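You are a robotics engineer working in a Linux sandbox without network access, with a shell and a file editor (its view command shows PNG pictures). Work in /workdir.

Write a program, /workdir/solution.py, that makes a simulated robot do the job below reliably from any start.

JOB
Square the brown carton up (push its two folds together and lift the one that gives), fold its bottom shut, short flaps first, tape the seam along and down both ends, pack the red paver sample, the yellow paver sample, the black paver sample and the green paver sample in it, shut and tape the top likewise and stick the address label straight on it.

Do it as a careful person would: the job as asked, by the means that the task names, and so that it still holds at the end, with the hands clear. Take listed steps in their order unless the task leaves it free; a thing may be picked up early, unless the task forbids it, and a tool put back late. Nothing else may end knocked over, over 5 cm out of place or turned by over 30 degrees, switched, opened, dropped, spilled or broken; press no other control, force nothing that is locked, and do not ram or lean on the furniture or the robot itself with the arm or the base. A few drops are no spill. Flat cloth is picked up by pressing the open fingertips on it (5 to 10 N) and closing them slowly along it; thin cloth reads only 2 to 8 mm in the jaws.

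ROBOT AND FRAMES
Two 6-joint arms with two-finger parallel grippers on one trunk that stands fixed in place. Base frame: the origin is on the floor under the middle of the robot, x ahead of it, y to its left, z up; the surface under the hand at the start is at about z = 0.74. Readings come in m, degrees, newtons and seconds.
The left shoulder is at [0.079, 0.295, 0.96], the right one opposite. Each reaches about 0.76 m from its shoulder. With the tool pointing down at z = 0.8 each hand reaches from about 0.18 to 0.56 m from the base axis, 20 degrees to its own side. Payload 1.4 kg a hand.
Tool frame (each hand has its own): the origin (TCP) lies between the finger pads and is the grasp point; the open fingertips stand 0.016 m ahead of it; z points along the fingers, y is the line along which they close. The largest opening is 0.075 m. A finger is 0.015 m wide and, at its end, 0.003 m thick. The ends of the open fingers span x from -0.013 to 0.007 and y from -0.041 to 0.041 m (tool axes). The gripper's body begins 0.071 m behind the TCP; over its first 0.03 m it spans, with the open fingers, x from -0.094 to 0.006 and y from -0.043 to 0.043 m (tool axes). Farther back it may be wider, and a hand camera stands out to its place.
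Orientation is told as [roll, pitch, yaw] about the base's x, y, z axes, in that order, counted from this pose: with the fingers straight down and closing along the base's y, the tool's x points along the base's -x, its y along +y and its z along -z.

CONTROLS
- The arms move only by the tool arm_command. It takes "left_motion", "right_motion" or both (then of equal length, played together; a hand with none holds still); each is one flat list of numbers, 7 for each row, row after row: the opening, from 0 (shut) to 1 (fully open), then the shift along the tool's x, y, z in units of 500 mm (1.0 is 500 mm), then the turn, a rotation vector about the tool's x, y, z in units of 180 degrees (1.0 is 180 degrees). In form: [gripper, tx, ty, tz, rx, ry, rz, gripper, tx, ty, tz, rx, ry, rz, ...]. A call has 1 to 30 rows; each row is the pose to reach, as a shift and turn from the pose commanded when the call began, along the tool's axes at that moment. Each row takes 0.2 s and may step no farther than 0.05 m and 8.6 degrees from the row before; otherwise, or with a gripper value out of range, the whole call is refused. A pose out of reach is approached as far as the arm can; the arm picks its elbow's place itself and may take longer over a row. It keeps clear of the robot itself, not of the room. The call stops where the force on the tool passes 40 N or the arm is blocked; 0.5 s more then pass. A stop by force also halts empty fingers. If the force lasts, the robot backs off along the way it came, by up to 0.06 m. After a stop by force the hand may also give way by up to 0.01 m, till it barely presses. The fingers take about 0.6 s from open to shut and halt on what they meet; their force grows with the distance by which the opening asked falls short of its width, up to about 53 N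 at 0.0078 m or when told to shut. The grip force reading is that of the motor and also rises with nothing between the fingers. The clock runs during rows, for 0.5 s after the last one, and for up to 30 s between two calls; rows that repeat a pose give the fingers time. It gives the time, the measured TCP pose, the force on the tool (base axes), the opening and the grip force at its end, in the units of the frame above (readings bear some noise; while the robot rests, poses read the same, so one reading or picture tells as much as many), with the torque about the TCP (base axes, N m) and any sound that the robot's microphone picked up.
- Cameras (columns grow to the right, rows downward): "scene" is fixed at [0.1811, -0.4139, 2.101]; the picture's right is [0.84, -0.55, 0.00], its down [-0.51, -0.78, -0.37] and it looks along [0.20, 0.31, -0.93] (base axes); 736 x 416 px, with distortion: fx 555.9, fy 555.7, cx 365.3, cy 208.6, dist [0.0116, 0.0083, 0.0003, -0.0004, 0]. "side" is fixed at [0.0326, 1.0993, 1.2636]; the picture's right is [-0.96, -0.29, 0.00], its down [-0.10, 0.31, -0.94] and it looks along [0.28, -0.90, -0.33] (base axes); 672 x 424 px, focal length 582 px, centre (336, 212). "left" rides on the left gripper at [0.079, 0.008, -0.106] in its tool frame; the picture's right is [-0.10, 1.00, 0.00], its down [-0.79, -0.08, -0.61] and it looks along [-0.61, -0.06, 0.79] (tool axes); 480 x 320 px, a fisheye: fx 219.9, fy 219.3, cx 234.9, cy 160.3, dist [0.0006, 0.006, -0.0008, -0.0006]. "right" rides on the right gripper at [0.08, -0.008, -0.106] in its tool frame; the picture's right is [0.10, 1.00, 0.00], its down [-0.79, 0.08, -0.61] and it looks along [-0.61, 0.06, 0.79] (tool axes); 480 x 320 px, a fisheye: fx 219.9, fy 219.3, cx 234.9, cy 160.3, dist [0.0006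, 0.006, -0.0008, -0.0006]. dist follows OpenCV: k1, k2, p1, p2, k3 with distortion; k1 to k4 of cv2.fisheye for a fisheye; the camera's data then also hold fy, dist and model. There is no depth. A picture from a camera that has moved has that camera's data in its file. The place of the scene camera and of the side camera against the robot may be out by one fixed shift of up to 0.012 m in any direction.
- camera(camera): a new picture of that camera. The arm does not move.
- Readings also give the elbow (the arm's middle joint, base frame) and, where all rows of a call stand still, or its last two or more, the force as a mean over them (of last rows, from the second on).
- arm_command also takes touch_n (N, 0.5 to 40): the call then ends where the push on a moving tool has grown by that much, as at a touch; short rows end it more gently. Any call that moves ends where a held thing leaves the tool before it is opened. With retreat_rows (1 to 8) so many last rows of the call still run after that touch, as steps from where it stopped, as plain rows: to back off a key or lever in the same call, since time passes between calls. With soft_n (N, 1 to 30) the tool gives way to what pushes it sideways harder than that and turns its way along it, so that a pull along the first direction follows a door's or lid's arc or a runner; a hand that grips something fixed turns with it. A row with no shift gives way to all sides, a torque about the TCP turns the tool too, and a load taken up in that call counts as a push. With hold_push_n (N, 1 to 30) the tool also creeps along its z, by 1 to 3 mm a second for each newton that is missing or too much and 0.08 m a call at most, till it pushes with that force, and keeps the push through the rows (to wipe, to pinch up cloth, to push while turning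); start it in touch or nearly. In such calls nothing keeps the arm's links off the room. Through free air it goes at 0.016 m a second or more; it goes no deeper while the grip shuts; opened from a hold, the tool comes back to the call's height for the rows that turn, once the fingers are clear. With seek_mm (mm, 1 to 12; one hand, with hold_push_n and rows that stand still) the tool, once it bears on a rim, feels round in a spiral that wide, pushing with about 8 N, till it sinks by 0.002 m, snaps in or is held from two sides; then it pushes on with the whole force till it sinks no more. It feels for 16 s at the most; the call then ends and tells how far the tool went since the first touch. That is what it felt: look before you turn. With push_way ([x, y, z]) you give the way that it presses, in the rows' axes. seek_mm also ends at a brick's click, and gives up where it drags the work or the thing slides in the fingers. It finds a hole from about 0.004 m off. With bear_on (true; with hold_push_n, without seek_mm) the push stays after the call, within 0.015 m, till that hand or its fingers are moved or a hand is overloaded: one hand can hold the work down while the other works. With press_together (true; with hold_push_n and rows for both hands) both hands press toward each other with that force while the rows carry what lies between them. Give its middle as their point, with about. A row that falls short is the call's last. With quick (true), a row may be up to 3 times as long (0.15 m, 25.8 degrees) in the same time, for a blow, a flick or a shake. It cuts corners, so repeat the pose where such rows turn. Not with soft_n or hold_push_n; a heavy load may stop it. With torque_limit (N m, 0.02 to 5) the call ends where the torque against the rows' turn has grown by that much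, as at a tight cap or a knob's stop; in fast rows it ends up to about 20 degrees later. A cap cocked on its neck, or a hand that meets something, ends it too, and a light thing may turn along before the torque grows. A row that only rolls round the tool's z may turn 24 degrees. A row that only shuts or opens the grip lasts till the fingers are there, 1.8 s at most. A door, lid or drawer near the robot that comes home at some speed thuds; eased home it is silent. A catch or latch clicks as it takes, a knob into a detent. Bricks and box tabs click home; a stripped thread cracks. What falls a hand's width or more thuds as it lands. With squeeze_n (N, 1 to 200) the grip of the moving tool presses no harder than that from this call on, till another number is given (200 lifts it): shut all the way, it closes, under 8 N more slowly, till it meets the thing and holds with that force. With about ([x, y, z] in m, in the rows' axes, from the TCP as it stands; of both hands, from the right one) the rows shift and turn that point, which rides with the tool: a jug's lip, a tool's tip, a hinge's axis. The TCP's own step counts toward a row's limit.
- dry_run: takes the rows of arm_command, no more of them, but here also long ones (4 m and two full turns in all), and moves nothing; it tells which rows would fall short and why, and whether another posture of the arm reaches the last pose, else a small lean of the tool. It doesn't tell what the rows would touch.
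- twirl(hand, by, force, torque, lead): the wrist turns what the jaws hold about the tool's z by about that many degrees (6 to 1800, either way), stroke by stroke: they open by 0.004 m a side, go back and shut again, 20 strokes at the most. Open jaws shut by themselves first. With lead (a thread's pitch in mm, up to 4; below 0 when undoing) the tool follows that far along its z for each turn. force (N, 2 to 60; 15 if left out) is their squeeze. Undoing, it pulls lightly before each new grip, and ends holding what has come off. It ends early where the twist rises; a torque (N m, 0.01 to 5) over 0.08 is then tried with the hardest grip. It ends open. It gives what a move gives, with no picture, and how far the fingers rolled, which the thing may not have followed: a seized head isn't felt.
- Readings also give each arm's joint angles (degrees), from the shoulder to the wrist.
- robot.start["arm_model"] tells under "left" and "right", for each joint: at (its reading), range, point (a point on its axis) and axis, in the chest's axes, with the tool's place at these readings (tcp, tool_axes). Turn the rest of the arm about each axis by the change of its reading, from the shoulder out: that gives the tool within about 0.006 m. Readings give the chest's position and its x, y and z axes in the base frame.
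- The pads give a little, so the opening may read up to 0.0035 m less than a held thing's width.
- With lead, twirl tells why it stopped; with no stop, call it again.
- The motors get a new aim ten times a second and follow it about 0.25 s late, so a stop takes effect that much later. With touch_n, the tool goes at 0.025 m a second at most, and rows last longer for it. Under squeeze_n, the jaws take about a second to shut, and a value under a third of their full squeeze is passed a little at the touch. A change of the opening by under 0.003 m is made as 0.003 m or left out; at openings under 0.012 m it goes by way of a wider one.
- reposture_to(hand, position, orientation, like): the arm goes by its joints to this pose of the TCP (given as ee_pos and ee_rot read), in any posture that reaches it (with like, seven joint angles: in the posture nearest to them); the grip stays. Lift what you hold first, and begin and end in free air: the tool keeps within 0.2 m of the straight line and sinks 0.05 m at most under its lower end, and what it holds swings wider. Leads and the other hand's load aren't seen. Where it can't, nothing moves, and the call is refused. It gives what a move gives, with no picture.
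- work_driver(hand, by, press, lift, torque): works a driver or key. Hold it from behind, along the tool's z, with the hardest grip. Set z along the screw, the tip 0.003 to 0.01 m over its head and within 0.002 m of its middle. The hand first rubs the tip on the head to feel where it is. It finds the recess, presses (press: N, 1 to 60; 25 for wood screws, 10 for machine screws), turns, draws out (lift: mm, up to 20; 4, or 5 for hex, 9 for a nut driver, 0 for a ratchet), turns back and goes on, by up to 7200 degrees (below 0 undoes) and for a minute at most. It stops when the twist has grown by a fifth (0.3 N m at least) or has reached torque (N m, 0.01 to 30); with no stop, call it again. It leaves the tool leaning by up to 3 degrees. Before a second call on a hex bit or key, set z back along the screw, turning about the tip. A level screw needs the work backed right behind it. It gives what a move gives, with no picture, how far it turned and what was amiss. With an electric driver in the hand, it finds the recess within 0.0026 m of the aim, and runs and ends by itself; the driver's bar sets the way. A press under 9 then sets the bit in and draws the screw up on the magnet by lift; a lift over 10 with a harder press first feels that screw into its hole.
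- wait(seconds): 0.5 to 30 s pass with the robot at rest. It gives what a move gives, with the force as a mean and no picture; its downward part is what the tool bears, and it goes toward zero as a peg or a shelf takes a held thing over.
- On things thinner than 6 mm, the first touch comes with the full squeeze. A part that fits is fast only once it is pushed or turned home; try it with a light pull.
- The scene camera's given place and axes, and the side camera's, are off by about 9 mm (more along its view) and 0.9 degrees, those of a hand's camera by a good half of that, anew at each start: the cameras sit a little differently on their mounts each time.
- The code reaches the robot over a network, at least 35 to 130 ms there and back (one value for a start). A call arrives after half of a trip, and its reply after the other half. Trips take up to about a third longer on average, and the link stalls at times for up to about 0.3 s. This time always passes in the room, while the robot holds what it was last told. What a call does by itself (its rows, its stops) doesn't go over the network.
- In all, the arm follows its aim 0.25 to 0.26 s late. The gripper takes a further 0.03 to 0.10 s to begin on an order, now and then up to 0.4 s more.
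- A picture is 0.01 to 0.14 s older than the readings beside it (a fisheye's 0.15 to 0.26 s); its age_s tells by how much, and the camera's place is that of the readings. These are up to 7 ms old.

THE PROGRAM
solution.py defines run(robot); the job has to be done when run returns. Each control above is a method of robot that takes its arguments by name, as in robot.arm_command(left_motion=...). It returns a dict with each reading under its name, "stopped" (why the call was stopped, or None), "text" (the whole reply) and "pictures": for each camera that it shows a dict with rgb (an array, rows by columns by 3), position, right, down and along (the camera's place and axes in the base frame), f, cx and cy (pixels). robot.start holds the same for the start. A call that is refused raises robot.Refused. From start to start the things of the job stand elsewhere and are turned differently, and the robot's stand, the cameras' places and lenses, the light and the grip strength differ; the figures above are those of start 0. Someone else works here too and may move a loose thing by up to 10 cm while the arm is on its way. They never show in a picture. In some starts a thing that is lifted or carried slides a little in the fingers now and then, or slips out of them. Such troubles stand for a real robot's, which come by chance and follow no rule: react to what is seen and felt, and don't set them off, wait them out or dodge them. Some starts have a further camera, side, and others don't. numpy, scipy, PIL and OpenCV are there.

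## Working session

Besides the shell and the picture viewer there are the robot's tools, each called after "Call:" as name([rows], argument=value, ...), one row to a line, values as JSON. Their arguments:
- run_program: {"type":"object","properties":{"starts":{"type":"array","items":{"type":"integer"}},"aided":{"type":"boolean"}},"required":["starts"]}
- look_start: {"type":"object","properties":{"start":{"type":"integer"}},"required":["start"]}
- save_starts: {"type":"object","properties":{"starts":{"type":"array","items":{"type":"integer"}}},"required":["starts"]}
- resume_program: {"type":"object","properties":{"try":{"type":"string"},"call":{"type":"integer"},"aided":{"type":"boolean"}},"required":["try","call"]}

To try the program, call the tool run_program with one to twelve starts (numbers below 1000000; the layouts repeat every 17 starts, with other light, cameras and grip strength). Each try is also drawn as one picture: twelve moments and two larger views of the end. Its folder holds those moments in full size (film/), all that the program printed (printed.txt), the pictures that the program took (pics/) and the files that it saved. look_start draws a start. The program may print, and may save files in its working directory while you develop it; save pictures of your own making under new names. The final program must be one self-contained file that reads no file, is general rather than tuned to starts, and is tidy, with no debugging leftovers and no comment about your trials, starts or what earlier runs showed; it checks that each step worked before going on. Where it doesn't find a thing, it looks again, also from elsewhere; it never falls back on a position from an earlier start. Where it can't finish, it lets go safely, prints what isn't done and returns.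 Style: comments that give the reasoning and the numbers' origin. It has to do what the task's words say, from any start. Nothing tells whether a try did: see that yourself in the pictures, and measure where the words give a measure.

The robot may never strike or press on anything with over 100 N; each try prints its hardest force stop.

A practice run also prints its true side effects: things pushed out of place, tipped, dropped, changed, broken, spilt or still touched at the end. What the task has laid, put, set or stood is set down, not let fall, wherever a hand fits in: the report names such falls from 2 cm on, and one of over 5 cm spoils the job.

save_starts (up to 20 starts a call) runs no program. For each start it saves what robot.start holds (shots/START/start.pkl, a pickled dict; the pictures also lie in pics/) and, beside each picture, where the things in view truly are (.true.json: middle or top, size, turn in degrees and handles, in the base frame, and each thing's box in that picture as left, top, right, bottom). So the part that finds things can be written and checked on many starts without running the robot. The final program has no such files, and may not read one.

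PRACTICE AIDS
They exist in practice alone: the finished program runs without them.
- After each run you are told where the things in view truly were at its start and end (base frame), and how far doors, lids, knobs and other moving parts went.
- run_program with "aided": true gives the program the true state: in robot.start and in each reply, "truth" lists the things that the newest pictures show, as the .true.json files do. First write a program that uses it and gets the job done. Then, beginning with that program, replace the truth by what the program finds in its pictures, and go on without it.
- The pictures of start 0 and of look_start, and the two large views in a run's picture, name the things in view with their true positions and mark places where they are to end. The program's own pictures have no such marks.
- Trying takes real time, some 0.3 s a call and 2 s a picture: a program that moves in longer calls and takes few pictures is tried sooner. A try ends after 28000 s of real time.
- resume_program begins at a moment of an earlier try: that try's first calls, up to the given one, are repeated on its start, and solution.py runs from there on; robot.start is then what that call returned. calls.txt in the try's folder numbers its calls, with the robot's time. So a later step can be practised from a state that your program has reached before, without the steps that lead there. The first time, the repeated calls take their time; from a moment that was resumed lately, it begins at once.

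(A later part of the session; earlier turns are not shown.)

View /workdir/v/scene0.png

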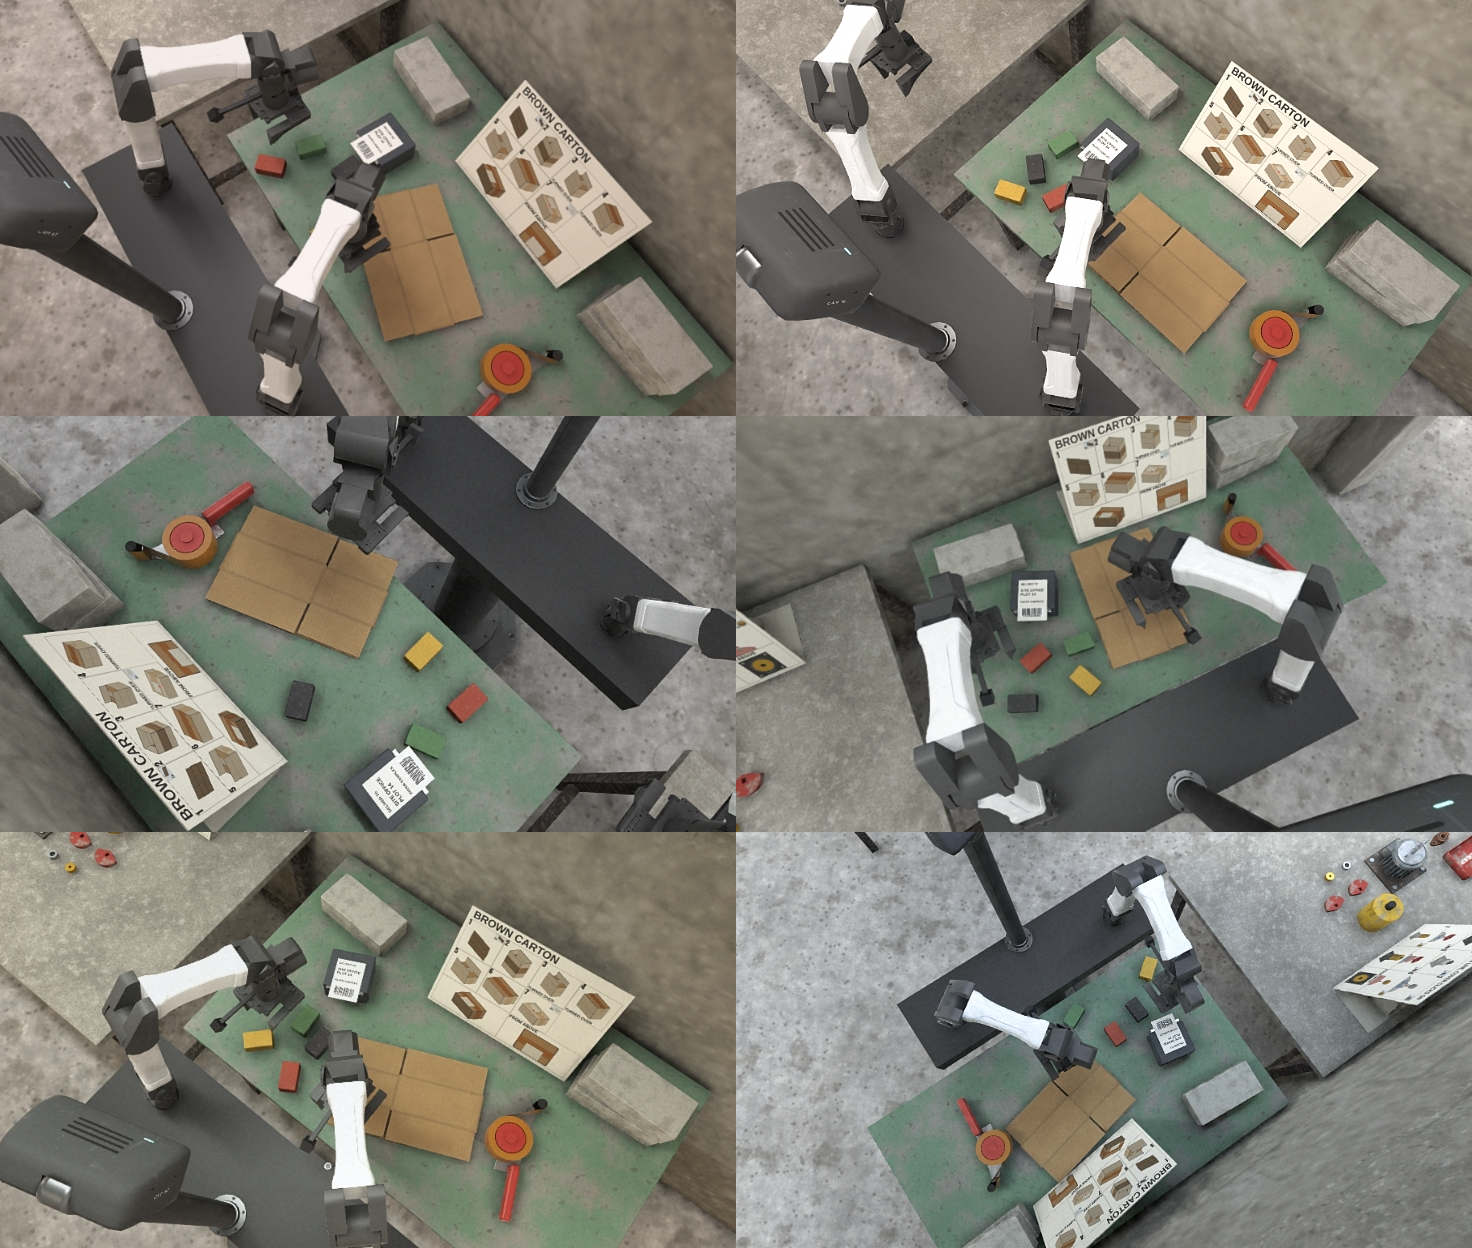

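View /workdir/v/scene1.png

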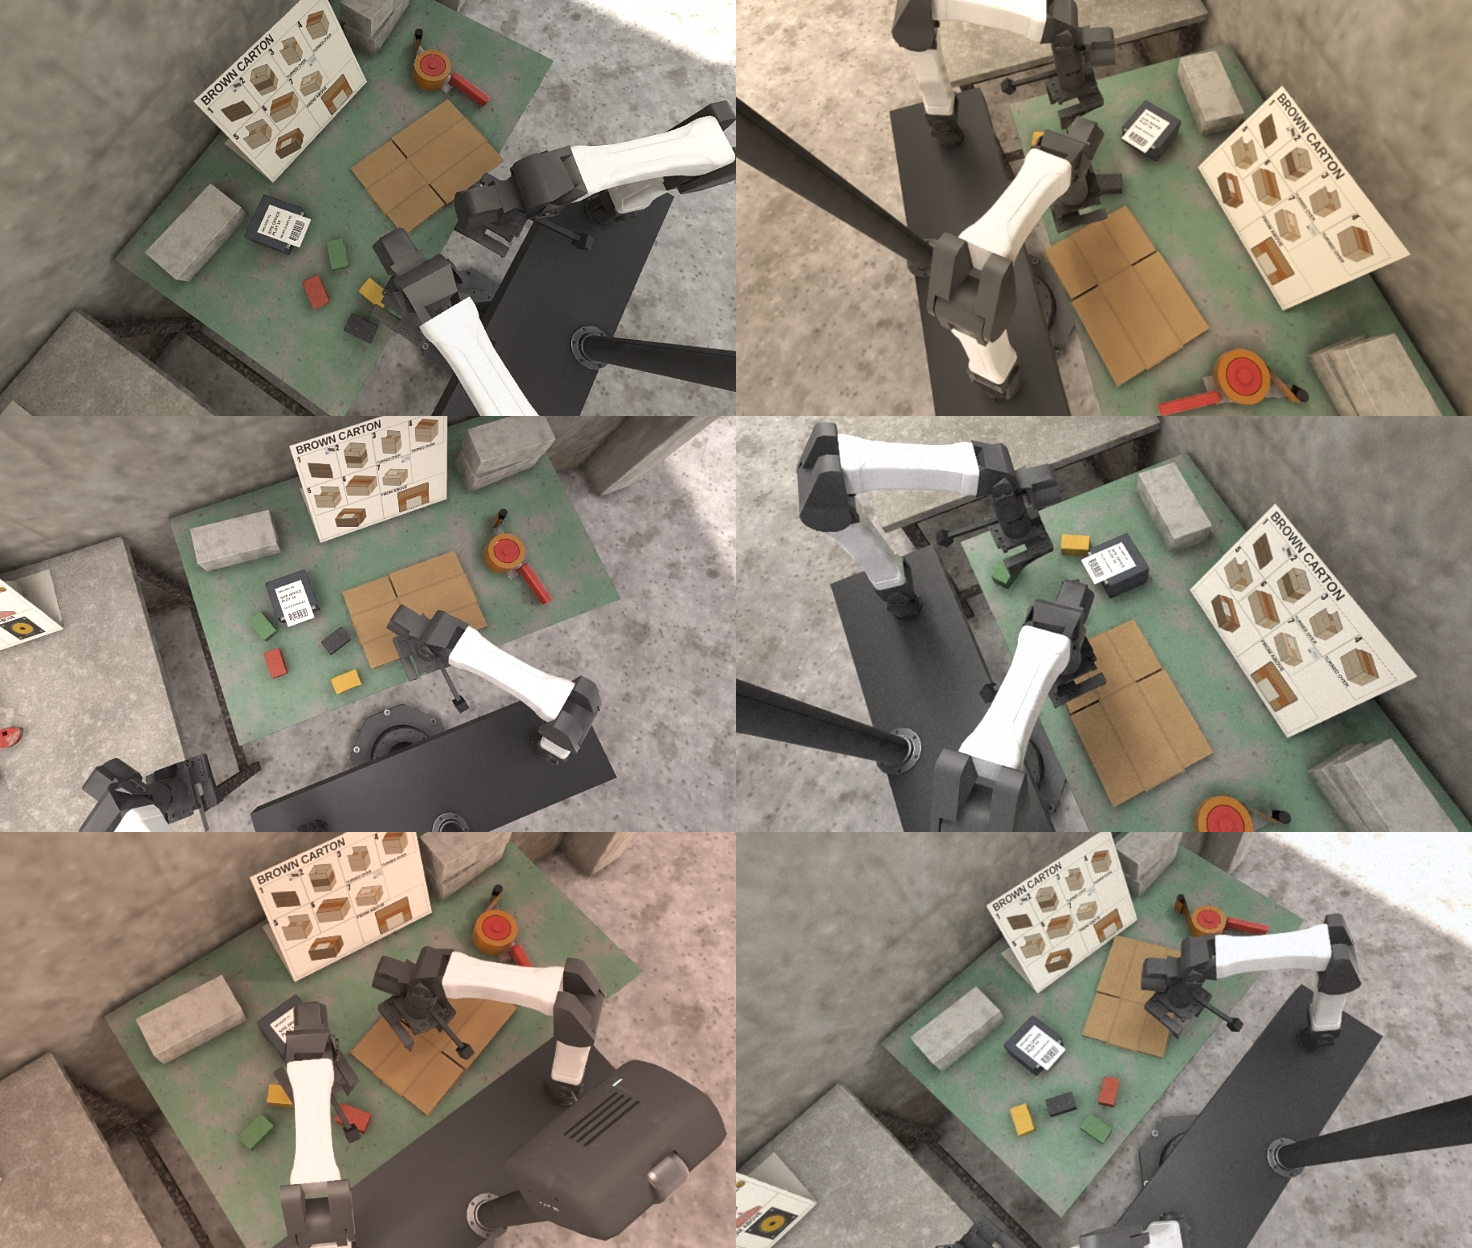

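View /workdir/v/scene2.png

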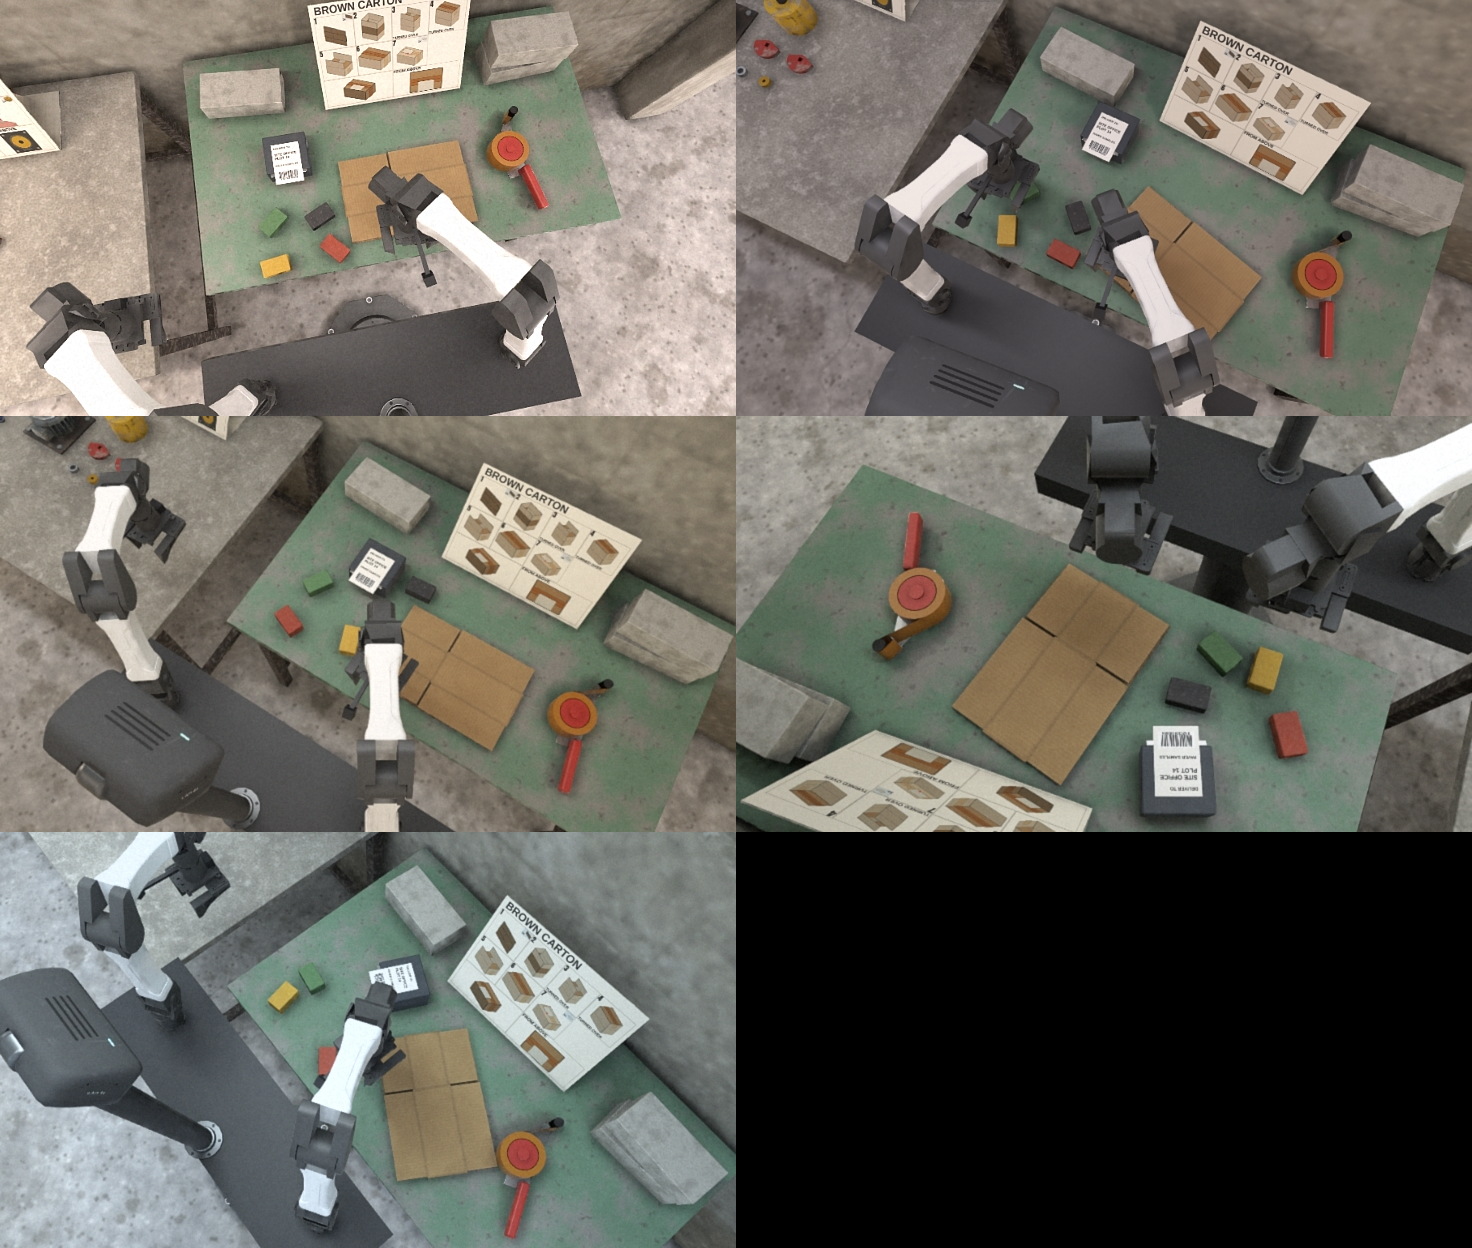

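```bash
cd /workdir; python3 -c "
import json,glob,pickle
names=set()
for s in range(17):
    th={}
    for c in ['scene','side','left','right']:
        try: d=json.load(open(f'shots/{s}/pics/000_{c}.true.json'))
        except: continue
        for t in d['things']:
            th[t['name']]=t; names.add(t['name'])
    d=pickle.load(open(f'shots/{s}/start.pkl','rb'))
    f=lambda n:(th[n].get('centre',th[n].get('top')),th[n].get('yaw')) if n in th else None
    print(s,f('brown carton inside'),f('address label'),[f(n) for n in th if 'tape' in n], d['chest position'], d['left_ee_pos'],d['right_ee_pos'],d['pictures']['side']['position'] if 'side' in d['pictures'] else None)
print(names)
from PIL import Image
ims=[Image.open(f'shots/{s}/pics/000_side.png') for s in range(17)]
W,H=672,424
m=Image.new('RGB',(W*2,H*3))
for j,i in enumerate([ims[k] for k in (1,2,3,5,8,15)]): m.paste(i,((j%2)*W,(j//2)*H))
m.save(f'v/side0.png')
"
```

```text
0 ([0.481, -0.087, 0.818], -109.0) ([0.58, 0.12, 0.815], -90.0) [] [-0.0, 0.0, 0.9599] [0.3304, 0.2163, 0.9926] [0.3098, -0.1186, 0.9763] [0.0326 1.0993 1.2636]
1 ([0.418, -0.175, 0.818], -90.0) ([0.58, 0.07, 0.815], -90.0) [] [0.0001, 0.0, 0.9599] [0.313, 0.5346, 0.9547] [0.316, -0.0984, 0.9543] [-0.0458 -1.2023  1.1935]
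2 ([0.357, -0.181, 0.818], -66.0) ([0.583, 0.218, 0.815], -95.0) [] [-0.0002, 0.0001, 0.96] [0.3132, 0.5347, 0.9565] [0.2993, -0.143, 1.0183] [ 0.1126 -0.8451  1.0514]
3 ([0.373, -0.155, 0.818], -6.0) ([0.532, 0.138, 0.815], -114.0) [] [-0.0001, 0.0001, 0.9598] [0.378, 0.2665, 0.9533] [0.3143, -0.105, 0.9541] [-0.0447 -0.8301  1.1636]
4 ([0.377, -0.092, 0.818], -67.0) ([0.579, 0.165, 0.815], -64.0) [] [-0.0, 0.0, 0.9599] [0.3312, 0.2169, 0.9534] [0.2604, -0.0761, 0.9759] [ 0.0013 -1.2313  1.1404]
5 ([0.454, -0.111, 0.818], -78.0) ([0.475, 0.232, 0.815], -101.0) [] [-0.0001, -0.0, 0.96] [0.3379, 0.2662, 0.9536] [0.322, -0.0904, 0.9537] [ 0.0181 -0.8844  1.0579]
6 ([0.464, -0.144, 0.818], -110.0) ([0.693, 0.14, 0.815], -77.0) [] [0.0, 0.0, 0.9601] [0.3037, 0.1384, 1.01] [0.2619, -0.0675, 1.0123] [0.1957 0.691  1.1293]
7 ([0.299, -0.116, 0.818], -78.0) ([0.549, 0.183, 0.815], -55.0) [] [-0.0002, 0.0001, 0.9601] [0.3302, 0.2145, 0.9532] [0.2667, -0.0414, 0.9541] [ 0.0881 -1.5901  1.3005]
8 ([0.468, -0.075, 0.818], -90.0) ([0.63, 0.17, 0.815], -90.0) [] [0.0001, -0.0, 0.96] [0.2297, 0.4941, 0.987] [0.3233, -0.0774, 0.9546] [-0.0759 -0.6678  1.1948]
9 ([0.368, -0.025, 0.818], -90.0) ([0.53, 0.22, 0.815], -90.0) [] [-0.0002, -0.0002, 0.9602] [0.3004, 0.256, 0.953] [0.2688, -0.0364, 0.9535] [-0.1626  1.1177  1.2842]
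10 ([0.304, -0.14, 0.818], -76.0) ([0.533, 0.087, 0.815], -87.0) [] [0.0, 0.0001, 0.9598] [0.3032, 0.1441, 1.0019] [0.3132, -0.1123, 0.9537] [0.142  0.7822 1.1025]
11 ([0.45, -0.117, 0.818], -66.0) ([0.598, 0.168, 0.815], -88.0) [] [-0.0, 0.0001, 0.9599] [0.2739, 0.5741, 0.9546] [0.3218, -0.0816, 0.9545] [ 0.1999 -0.7773  1.2369]
12 ([0.468, -0.075, 0.818], -90.0) ([0.63, 0.17, 0.815], -90.0) [] [0.0001, 0.0001, 0.9601] [0.2342, 0.4932, 0.9763] [0.3226, -0.0795, 0.9546] [ 0.1693 -0.8113  1.1653]
13 ([0.36, -0.072, 0.818], -106.0) ([0.599, 0.132, 0.815], -91.0) [] [-0.0001, 0.0001, 0.9601] [0.306, 0.2509, 0.9529] [0.2661, -0.0466, 0.9541] [ 0.1041 -0.8684  1.0755]
14 ([0.468, -0.175, 0.818], -90.0) ([0.63, 0.07, 0.815], -90.0) [] [-0.0001, -0.0002, 0.9599] [0.3301, 0.5162, 0.9549] [0.3093, -0.1201, 0.9738] [-0.0953 -1.1649  1.1291]
15 ([0.383, -0.259, 0.818], -10.0) ([0.555, 0.025, 0.815], -66.0) [] [-0.0, 0.0002, 0.9601] [0.2627, 0.0721, 1.0088] [0.2814, -0.179, 0.9952] [ 0.4161 -0.9916  1.0555]
16 ([0.452, -0.169, 0.818], -121.0) ([0.563, 0.047, 0.815], -116.0) [] [0.0001, 0.0001, 0.96] [0.2656, 0.4597, 0.9742] [0.3137, -0.1075, 0.9547] [ 0.2879 -1.2885  1.1513]
{'brown carton back top flap', 'paver sample', 'brown carton left top flap', 'brown carton left wall', 'brown carton left bottom flap', 'brown carton back bottom flap', 'brown carton inside', 'brown carton right wall', 'brown carton', 'brown carton right bottom flap', 'brown carton front bottom flap', 'brown carton front top flap', 'address label', 'brown carton back wall', 'label feeder'}
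```

View /workdir/v/side0.png

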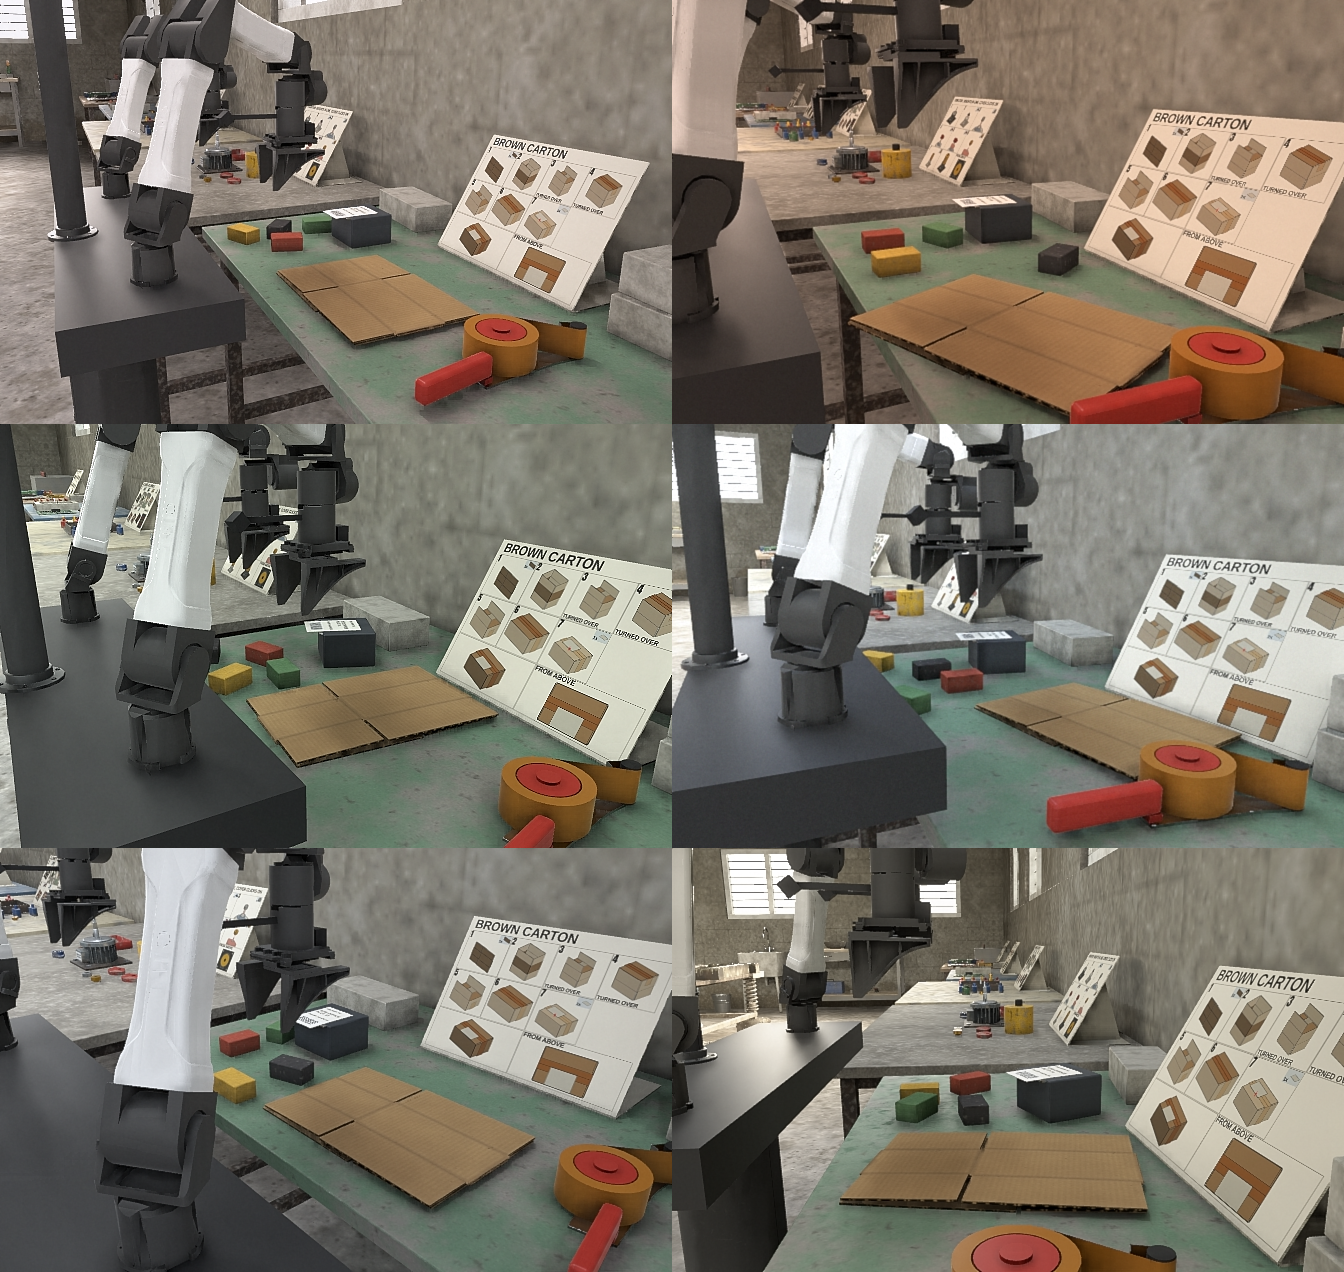

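```bash
cd /workdir; python3 -c "
from PIL import Image
import numpy as np, cv2
a=cv2.imread('shots/2/pics/000_side.png')
src=np.float32([[482,109],[690,119],[604,333],[408,257]])
dst=np.float32([[0,0],[1000,0],[1000,820],[0,820]])
b=cv2.warpPerspective(a,cv2.getPerspectiveTransform(src,dst),(1000,820),flags=cv2.INTER_CUBIC)
cv2.imwrite('v/board.png',b)
"
```

```text
(no output)
```

View /workdir/v/board.png

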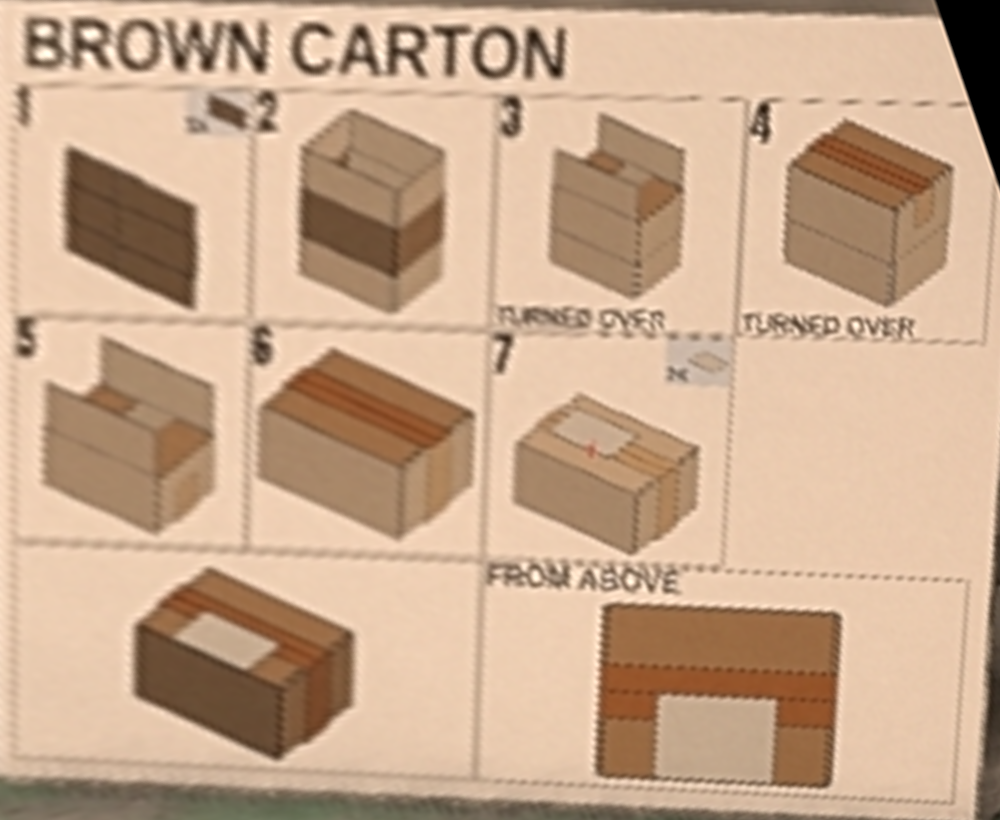

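```bash
mkdir -p /workdir/dev && cd /workdir/dev && cat > kin.py <<'EOF'
import numpy as np
from scipy.spatial.transform import Rotation as Rot

DOWN = np.diag([-1.0, 1.0, -1.0])
def rpy_to_R(rpy):
    return Rot.from_euler('xyz', rpy, degrees=True).as_matrix() @ DOWN
def R_to_rpy(R):
    return Rot.from_matrix(R @ DOWN).as_euler('xyz', degrees=True)
def rot(axis, deg):
    axis = np.asarray(axis, float)
    return Rot.from_rotvec(axis / np.linalg.norm(axis) * np.radians(deg)).as_matrix()

class Chain:
    def __init__(self, m, chest=(0, 0, 0.96)):
        keep = [0, 1, 3, 4, 5, 6]
        self.at = np.array(m['at'])[keep]
        self.rng = np.array(m['range'])[keep]
        self.pt = np.array(m['point'])[keep] + chest
        ax = np.array(m['axis'])[keep]
        self.ax = ax / np.linalg.norm(ax, axis=1)[:, None]
        self.tcp = np.array(m['tcp']) + chest
        self.R0 = Rot.from_matrix(np.array(m['tool_axes']).T).as_matrix()
    def fk(self, q, full=False):
        R = np.eye(3); t = np.zeros(3); P = []; A = []
        for i in range(6):
            P.append(R @ self.pt[i] + t); A.append(R @ self.ax[i])
            Ri = rot(self.ax[i], q[i] - self.at[i])
            t = t + R @ (self.pt[i] - Ri @ self.pt[i]); R = R @ Ri
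        p = R @ self.tcp + t
        return (p, R @ self.R0, np.array(P), np.array(A)) if full else (p, R @ self.R0)
EOF
cd /workdir && python3 -c "
import sys; sys.path.insert(0,'dev')
from kin import *
import pickle
d0=pickle.load(open('shots/0/start.pkl','rb'))
for h in ('left','right'):
  c=Chain(d0['arm_model'][h])
  p,R,P,A=c.fk([0,0,90,0,90,0],True); print(h,p.round(4)); print(R.round(3)); print(P.round(4)); print(A.round(3))
  for s in (1,8,15):
    d=pickle.load(open(f'shots/{s}/start.pkl','rb'))
    q=np.array(d[h+'_joint angles'])[[0,1,3,4,5,6]]
    p,R=c.fk(q); print(q,p.round(4),d[h+'_ee_pos'],R_to_rpy(R).round(1),d[h+'_ee_rot'])
"
cat > solution.py <<'EOF'
import numpy as np, time
from scipy.spatial.transform import Rotation as Rot
DOWN = np.diag([-1.0, 1.0, -1.0])
def rpy_to_R(rpy): return Rot.from_euler('xyz', rpy, degrees=True).as_matrix() @ DOWN
def R_to_rpy(R): return Rot.from_matrix(R @ DOWN).as_euler('xyz', degrees=True)
def run(robot):
    print([a for a in dir(robot) if not a.startswith('_')])
    s = robot.start
    print(s.keys())
    t=time.time()
    r = robot.arm_command(right_motion=[1,0,0,-0.02,0,0,0, 1,0,0,-0.04,0,0,0])
    print(time.time()-t, r['text'], r.keys(), list(r['pictures'].keys()))
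    print(r.get('truth'))
    r = robot.dry_run(right_motion=[1,0,0,-0.02,0,0,0, 1,0,0,-0.9,0,0,0])
    print(r)
    for pos, rpy in [((0.40,-0.50,0.92),(0,0,0)), ((0.50,-0.52,0.86),(0,25,0)),((0.52,-0.45,0.85),(0,0,-60)), ((0.52,-0.42,0.84),(0,-20,-90)), ((0.56,-0.56,0.86),(0,0,60)), ((0.62,-0.2,0.92),(0,-55,0))]:
        try:
            t=time.time()
            r = robot.reposture_to(hand='right', position=list(pos), orientation=list(rpy))
            print(time.time()-t, pos, rpy, r['text'])
            t=time.time()
            r = robot.camera(camera='right'); print(time.time()-t, r['text'][:200], r.keys())
        except robot.Refused as e:
            print('refused', pos, rpy, e)
    r = robot.camera(camera='scene')
    r = robot.camera(camera='side')
    print(r.get('truth'))
EOF
```

```text
left [0.5652 0.3    1.24  ]
[[ 0.  0.  1.]
 [-0.  1. -0.]
 [-1. -0.  0.]]
[[0.06   0.3    0.9191]
 [0.08   0.2999 0.96  ]
 [0.0801 0.2999 1.224 ]
 [0.325  0.3    1.284 ]
 [0.399  0.2999 1.3235]
 [0.4343 0.2999 1.284 ]]
[[ 0.  0. -1.]
 [ 0.  1.  0.]
 [ 0.  1. -0.]
 [ 0.  1. -0.]
 [-0.  0.  1.]
 [-1.  0. -0.]]
[-38.1  23.2  82.4  73.8  90.6 -37.5] [0.3129 0.5346 0.9542] [0.313, 0.5346, 0.9547] [ 0.8 -0.1  0.6] [0.9, -0.2, 0.6]
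[-41.8   4.   99.   77.4  90.7 -41.3] [0.2301 0.4938 0.9871] [0.2297, 0.4941, 0.987] [0.3 0.8 0.5] [0.3, 0.8, 0.5]
[42.7 14.3 81.8 83.7 89.8 42.1] [0.2625 0.0721 1.0092] [0.2627, 0.0721, 1.0088] [-0.3 -0.  -0.6] [-0.2, 0.0, -0.6]
right [ 0.5653 -0.3     1.24  ]
[[ 0.  0.  1.]
 [-0.  1. -0.]
 [-1. -0.  0.]]
[[ 0.06   -0.3     0.9191]
 [ 0.08   -0.2999  0.96  ]
 [ 0.08   -0.2999  1.224 ]
 [ 0.325  -0.3     1.2841]
 [ 0.399  -0.3     1.3236]
 [ 0.4343 -0.3     1.284 ]]
[[ 0.  0.  1.]
 [ 0.  1.  0.]
 [ 0.  1. -0.]
 [ 0.  1. -0.]
 [ 0. -0. -1.]
 [ 1. -0.  0.]]
[33.6 19.9 87.1 73.  89.3 32.9] [ 0.3161 -0.0987  0.954 ] [0.316, -0.0984, 0.9543] [0.6 0.4 0.7] [0.6, 0.4, 0.8]
[35.9 23.7 81.6 74.4 89.9 35.1] [ 0.3232 -0.0778  0.9546] [0.3233, -0.0774, 0.9546] [ 0.3 -0.2  0.8] [0.2, -0.2, 0.8]
[24.2  4.4 96.6 79.  89.4 23.9] [ 0.2818 -0.1788  0.9953] [0.2814, -0.179, 0.9952] [0.6 0.2 0.3] [0.5, 0.3, 0.4]
```

Call:
run_program(starts=[2], aided=true)

```text
start 2: the program ran to its end; ended at 7 s after 14 calls; force stops 0; side effects: none; picture: runs/002_start2/film.png
truly, at the start (base frame, m): brown carton middle [0.395, -0.163, 0.742], turned -66.0 degrees; paver sample middle [0.368, 0.21, 0.757], turned 87.0 degrees; brown carton inside top [0.357, -0.181, 0.818], turned -66.0 degrees; paver sample middle [0.356, 0.071, 0.757], turned -89.0 degrees; paver sample middle [0.614, -0.033, 0.757], turned 124.0 degrees; paver sample middle [0.486, 0.204, 0.757], turned 22.0 degrees; address label middle [0.583, 0.218, 0.815], turned -95.0 degrees; brown carton left bottom flap middle [0.306, -0.165, 0.748], turned to 0.0 degrees (shut 90.0, open 0.0); brown carton front bottom flap middle [0.317, -0.199, 0.742], turned to 0.0 degrees (shut 90.0, open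 0.0); brown carton left wall middle [0.381, -0.131, 0.748], turned to 2.0 degrees (shut 90.0, open 0.0); brown carton left top flap middle [0.456, -0.098, 0.748], turned to 0.0 degrees (shut 90.0, open 0.0); brown carton front top flap middle [0.474, -0.128, 0.742], turned to 0.0 degrees (shut 90.0, open 0.0); brown carton back bottom flap middle [0.378, -0.336, 0.751], turned to 0.0 degrees (shut 90.0, open 0.0); brown carton back wall middle [0.457, -0.3, 0.751], turned to 178.0 degrees (shut 90.0, open 0.0); brown carton right bottom flap middle [0.396, -0.366, 0.744], turned to -0.0 degrees (shut 90.0, open 0.0); brown carton right wall middle [0.471, -0.332, 0.744], turned to 2.0 degrees (shut 90.0, open 0.0)
truly, at the end (base frame, m): brown carton middle [0.395, -0.163, 0.742], turned -66.0 degrees; paver sample middle [0.368, 0.21, 0.757], turned 87.0 degrees; brown carton inside top [0.357, -0.181, 0.818], turned -66.0 degrees; paver sample middle [0.356, 0.071, 0.757], turned -89.0 degrees; paver sample middle [0.614, -0.033, 0.757], turned 124.0 degrees; paver sample middle [0.486, 0.204, 0.757], turned 22.0 degrees; address label middle [0.583, 0.218, 0.815], turned -95.0 degrees; brown carton back top flap middle [0.536, -0.265, 0.751], turned to 0.0 degrees (shut 90.0, open 0.0); leaflet middle [0.813, -0.169, 0.873], turned -89.0 degrees; brown carton front top flap middle [0.474, -0.128, 0.742], turned to 0.0 degrees (shut 90.0, open 0.0); brown carton left top flap middle [0.456, -0.098, 0.748], turned to 0.0 degrees (shut 90.0, open 0.0); brown carton back wall middle [0.457, -0.3, 0.751], turned to 178.0 degrees (shut 90.0, open 0.0); brown carton right wall middle [0.471, -0.332, 0.744], turned to 2.0 degrees (shut 90.0, open 0.0); brown carton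 left wall middle [0.381, -0.131, 0.748], turned to 2.0 degrees (shut 90.0, open 0.0); red tape gun middle [0.517, -0.472, 0.769], turned -3.0 degrees; brown carton back bottom flap middle [0.378, -0.336, 0.751], turned to 0.0 degrees (shut 90.0, open 0.0)
truly, parts that move: brown carton left bottom flap turns from 90 (shut) to 0 (open) degrees: 0 at the start, 0 to 0 on the way, 0 at the end; brown carton front bottom flap turns from 90 (shut) to 0 (open) degrees: 0 at the start, 0 to 0 on the way, 0 at the end; brown carton left wall turns from 90 (shut) to 0 (open) degrees: 2 at the start, 2 to 2 on the way, 2 at the end; brown carton left top flap turns from 90 (shut) to 0 (open) degrees: 0 at the start, 0 to 0 on the way, 0 at the end; brown carton front top flap turns from 90 (shut) to 0 (open) degrees: 0 at the start, 0 to 0 on the way, 0 at the end; brown carton back bottom flap turns from 90 (shut) to 0 (open) degrees: 0 at the start, 0 to 0 on the way, 0 at the end; brown carton back wall turns from 90 (shut) to 0 (open) degrees: 178 at the start, 178 to 178 on the way, 178 at the end; brown carton right bottom flap turns from 90 (shut) to 0 (open) degrees: -0 at the start, -0 to -0 on the way, -0 at the end
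_top_z': [0.74, 0.775]}, {'name': 'brown carton inside', 'top': [0.357, -0.181, 0.818], 'size': [0.208, 0.138], 'yaw': -66.0}, {'name': 'paver sample', 'centre': [0.356, 0.071, 0.757], 'size': [0.045, 0.075, 0.035], 'yaw': -89.0, 'tilt': 0, 'foot_top_z': [0.74, 0.775]}, {'name': 'paver sample', 'centre': [0.614, -0.033, 0.757], 'size': [0.045, 0.075, 0.035], 'yaw': 124.0, 'tilt': 0, 'foot_top_z': [0.74, 0.775]}, {'name': 'paver sample', 'centre': [0.486, 0.204, 0.757], 'size': [0.045, 0.075, 0.035], 'yaw': 22.0, 'tilt': 0, 'foot_top_z': [0.74, 0.775]}, {'name': 'address label', 'centre': [0.583, 0.218, 0.815], 'size': [0.076, 0.114, 0.0], 'yaw': -95.0, 'tilt': 0, 'foot_top_z': [0.814, 0.816]}, {'name': 'brown carton back top flap', 'centre': [0.536, -0.265, 0.751], 'handles': [[0.563, -0.253, 0.751]], 'moves': 'turns', 'axis': [-0.41, 0.91, 0.0], 'pivot': [0.501, -0.28, 0.751], 'now': 0.0, 'shut_open': [90.0, 0.0]}, {'name': 'leaflet', 'centre': [0.813, -0.169, 0.873], 'size': [0.42, 0.193, 0.265], 'yaw': -89.0, 'tilt': 0, 'foot_top_z': [0.74, 1.005]}, {'name': 'brown carton front top flap', 'centre': [0.474, -0.128, 0.742], 'handles': [[0.501, -0.116, 0.742]], 'moves': 'turns', 'axis': [0.41, -0.91, 0.0], 'pivot': [0.439, -0.144, 0.742], 'now': 0.0, 'shut_open': [90.0, 0.0]}, {'name': 'brown carton left top flap', 'centre': [0.456, -0.098, 0.748], 'handles': [[0.483, -0.085, 0.748]], 'moves': 'turns', 'axis': [-0.41, 0.91, -0.03], 'pivot': [0.421, -0.113, 0.748], 'now': 0.0, 'shut_open': [90.0, 0.0]}, {'name': 'brown carton back wall', 'centre': [0.457, -0.3, 0.751], 'moves': 'turns', 'axis': [-0.91, -0.41, 0.0], 'pivot': [0.502, -0.401, 0.749], 'now': 178.0, 'shut_open': [90.0, 0.0]}, {'name': 'brown carton right wall', 'centre': [0.471, -0.332, 0.744], 'moves': 'turns',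 'axis': [-0.91, -0.41, 0.0], 'pivot': [0.44, -0.264, 0.743], 'now': 2.0, 'shut_open': [90.0, 0.0]}, {'name': 'brown carton left wall', 'centre': [0.381, -0.131, 0.748], 'moves': 'turns', 'axis': [-0.91, -0.41, 0.0], 'pivot': [0.412, -0.2, 0.749], 'now': 2.0, 'shut_open': [90.0, 0.0]}, {'name': 'red tape gun', 'centre': [0.517, -0.472, 0.769], 'size': [0.307, 0.125, 0.058], 'yaw': -3.0, 'tilt': 0, 'foot_top_z': [0.74, 0.798], 'handles': [[0.422, -0.484, 0.769]]}, {'name': 'brown carton back bottom flap', 'centre': [0.378, -0.336, 0.751], 'handles': [[0.366, -0.38, 0.751]], 'moves': 'turns', 'axis': [0.41, -0.91, 0.0], 'pivot': [0.413, -0.32, 0.751], 'now': 0.0, 'shut_open': [90.0, 0.0]}]
```

```bash
cd /workdir; ls -R runs/002_start2 | head -60; cut -c1-330 runs/002_start2/printed.txt | grep -v '^left_\|^chest' | head -120; cat runs/002_start2/calls.txt | cut -c1-200
```

```text
runs/002_start2:
calls.txt
film
film.png
pics
printed.txt
solution.py

runs/002_start2/film:
00_0s.png
01_0s.png
02_6s.png
03_6s.png
04_6s.png
05_6s.png
06_7s.png
07_7s.png
08_7s.png
09_7s.png
10_7s.png
11_7s.png

runs/002_start2/pics:
000_left.json
000_left.png
000_right.json
000_right.png
000_scene.json
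000_scene.png
000_side.json
000_side.png
004_right.json
004_right.png
007_right.json
007_right.png
010_right.json
010_right.png
013_right.json
013_right.png
014_scene.json
014_scene.png
015_side.json
015_side.png
['Refused', 'start']
dict_keys(['stopped', 'text', 'time_s', 'left_ee_pos', 'left_ee_rot', 'left_ft_force', 'left_ft_torque', 'left_grip_width', 'left_grasp_force', 'left_joint angles', 'left_elbow', 'right_ee_pos', 'right_ee_rot', 'right_ft_force', 'right_ft_torque', 'right_grip_width', 'right_grasp_force', 'right_joint angles', 'right_elbow', 'che
1.0991907119750977 time_s: 1.0
right_ee_pos: [0.2977, -0.1439, 1.0258]
right_ee_rot: [0.5, 0.6, 0.7]
right_ft_force: [-2.4, -1.4, -3.7]
right_ft_torque: [0.03, -0.02, -0.02]
right_grip_width: 0.0751
right_grasp_force: 0.1
right_joint angles: [28.7, 12.2, 0.0, 80.7, 87.4, 89.2, 28.0]
right_elbow: [0.1258, -0.264, 1.218]
right hand out of reach, approached as far as the arm can: row 2 (row 2: joint 4 at its end (1 is at the shoulder); short by 0.01 m and 0.0 degrees)
right joints allow a turn about the tool's z of: [90.0, -150.0]
[{'name': 'brown carton', 'centre': [0.395, -0.163, 0.742], 'size': [0.22, 0.096, 0.004], 'yaw': -66.0, 'tilt': 0, 'foot_top_z': [0.74, 0.743]}, {'name': 'paver sample', 'centre': [0.368, 0.21, 0.757], 'size': [0.045, 0.075, 0.035], 'yaw': 87.0, 'tilt': 0, 'foot_top_z': [0.74, 0.775]}, {'name': 'brown carton inside', 'top': [0.3
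{'stopped': None, 'text': 'right hand would fall short: row 1, 2 (row 1: joint 4 at its end (1 is at the shoulder); short by 0.01 m and 0.0 degrees; no clear posture reaches the last pose from here)', 'right hand would fall short': 'row 1, 2 (row 1: joint 4 at its end (1 is at the shoulder); short by 0.01 m and 0.0 degrees; no c
2.2981042861938477 (0.4, -0.5, 0.92) (0, 0, 0) time_s: 2.7
right_ee_pos: [0.3923, -0.5003, 0.922]
right_ee_rot: [0.1, 0.8, -3.2]
right_ft_force: [-7.0, 1.6, -0.9]
right_ft_torque: [0.04, 0.05, -0.1]
right_grip_width: 0.0751
right_grasp_force: 0.1
right_joint angles: [-28.2, 36.9, 0.0, 69.0, 74.8, 90.3, -25.0]
right_elbow: [0.2169, -0.3851, 1.1711]
1.2510957717895508 taken dict_keys(['stopped', 'text', 'taken', 'truth', 'pictures'])
refused (0.5, -0.52, 0.86) (0, 25, 0) it found no way there; nothing moved
1.463900089263916 (0.52, -0.45, 0.85) (0, 0, -60) time_s: 4.2
right_ee_pos: [0.5208, -0.4526, 0.8524]
right_ee_rot: [0.5, -0.8, -56.3]
right_ft_force: [-7.0, 2.9, 0.5]
right_ft_torque: [-0.01, -0.03, 0.06]
right_grip_width: 0.0751
right_grasp_force: 0.1
right_joint angles: [-21.3, 70.2, 0.0, 23.6, 85.3, 90.1, 35.0]
right_elbow: [0.31, -0.3971, 1.049]
1.1966233253479004 taken dict_keys(['stopped', 'text', 'taken', 'truth', 'pictures'])
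1.493704080581665 (0.52, -0.42, 0.84) (0, -20, -90) time_s: 5.7
right_ee_pos: [0.5132, -0.4123, 0.8319]
right_ee_rot: [-2.7, -17.7, -86.7]
right_ft_force: [7.6, -1.4, -0.7]
right_ft_torque: [0.13, 0.07, 0.07]
right_grip_width: 0.0751
right_grasp_force: 0.1
right_joint angles: [-12.6, 50.0, 0.0, 65.7, 62.0, 107.7, 74.1]
right_elbow: [0.2771, -0.349, 1.13]
1.687807559967041 taken dict_keys(['stopped', 'text', 'taken', 'truth', 'pictures'])
refused (0.56, -0.56, 0.86) (0, 0, 60) it found no way there; nothing moved
1.5545482635498047 (0.62, -0.2, 0.92) (0, -55, 0) time_s: 7.1
right_ee_pos: [0.6136, -0.1907, 0.9096]
right_ee_rot: [4.0, -52.0, -5.3]
right_ft_force: [7.0, 3.9, 1.7]
right_ft_torque: [-0.07, 0.09, -0.07]
right_grip_width: 0.0751
right_grasp_force: 0.1
right_joint angles: [13.4, 33.9, 0.0, 89.8, 5.0, 100.7, 11.6]
right_elbow: [0.2231, -0.261, 1.179]
1.3134818077087402 taken dict_keys(['stopped', 'text', 'taken', 'truth', 'pictures'])
[{'name': 'brown carton', 'centre': [0.395, -0.163, 0.742], 'size': [0.22, 0.096, 0.004], 'yaw': -66.0, 'tilt': 0, 'foot_top_z': [0.74, 0.743]}, {'name': 'paver sample', 'centre': [0.368, 0.21, 0.757], 'size': [0.045, 0.075, 0.035], 'yaw': 87.0, 'tilt': 0, 'foot_top_z': [0.74, 0.775]}, {'name': 'brown carton inside', 'top': [0.3
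1 1.0 s arm_command
2 1.3 s dry_run
3 2.7 s reposture_to
4 2.8 s camera
5 4.2 s reposture_to
6 4.4 s camera
7 5.7 s reposture_to
8 5.8 s camera
9 7.1 s reposture_to
10 7.2 s camera
11 7.3 s camera
12 7.4 s camera
```

```bash
cd /workdir; cat > dev/mont.py <<'EOF'
#!/usr/bin/env python3
"""mont.py out cols scale files... (file may be name:x0,y0,x1,y1)"""
import sys, cv2, numpy as np, os
out, cols, sc = sys.argv[1], int(sys.argv[2]), float(sys.argv[3])
ims = []
for f in sys.argv[4:]:
    n, _, c = f.partition(':')
    a = cv2.imread(n)
    if c:
        x0, y0, x1, y1 = map(int, c.split(',')); a = a[y0:y1, x0:x1]
    a = cv2.resize(a, None, fx=sc, fy=sc, interpolation=cv2.INTER_CUBIC if sc > 1 else cv2.INTER_AREA)
    cv2.putText(a, os.path.basename(n)[:-4], (3, 13), cv2.FONT_HERSHEY_SIMPLEX, 0.45, (0, 255, 255), 1, cv2.LINE_AA)
    ims.append(a)
H = max(i.shape[0] for i in ims); W = max(i.shape[1] for i in ims)
rows = -(-len(ims) // cols)
m = np.zeros((H * rows, W * cols, 3), np.uint8)
for j, i in enumerate(ims):
    m[(j // cols) * H:(j // cols) * H + i.shape[0], (j % cols) * W:(j % cols) * W + i.shape[1]] = i
cv2.imwrite(out, m)
EOF
chmod +x dev/mont.py; dev/mont.py v/a.png 2 1.5 runs/002_start2/pics/0{04,07,10,13}_right.png
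```

```text
(no output)
```

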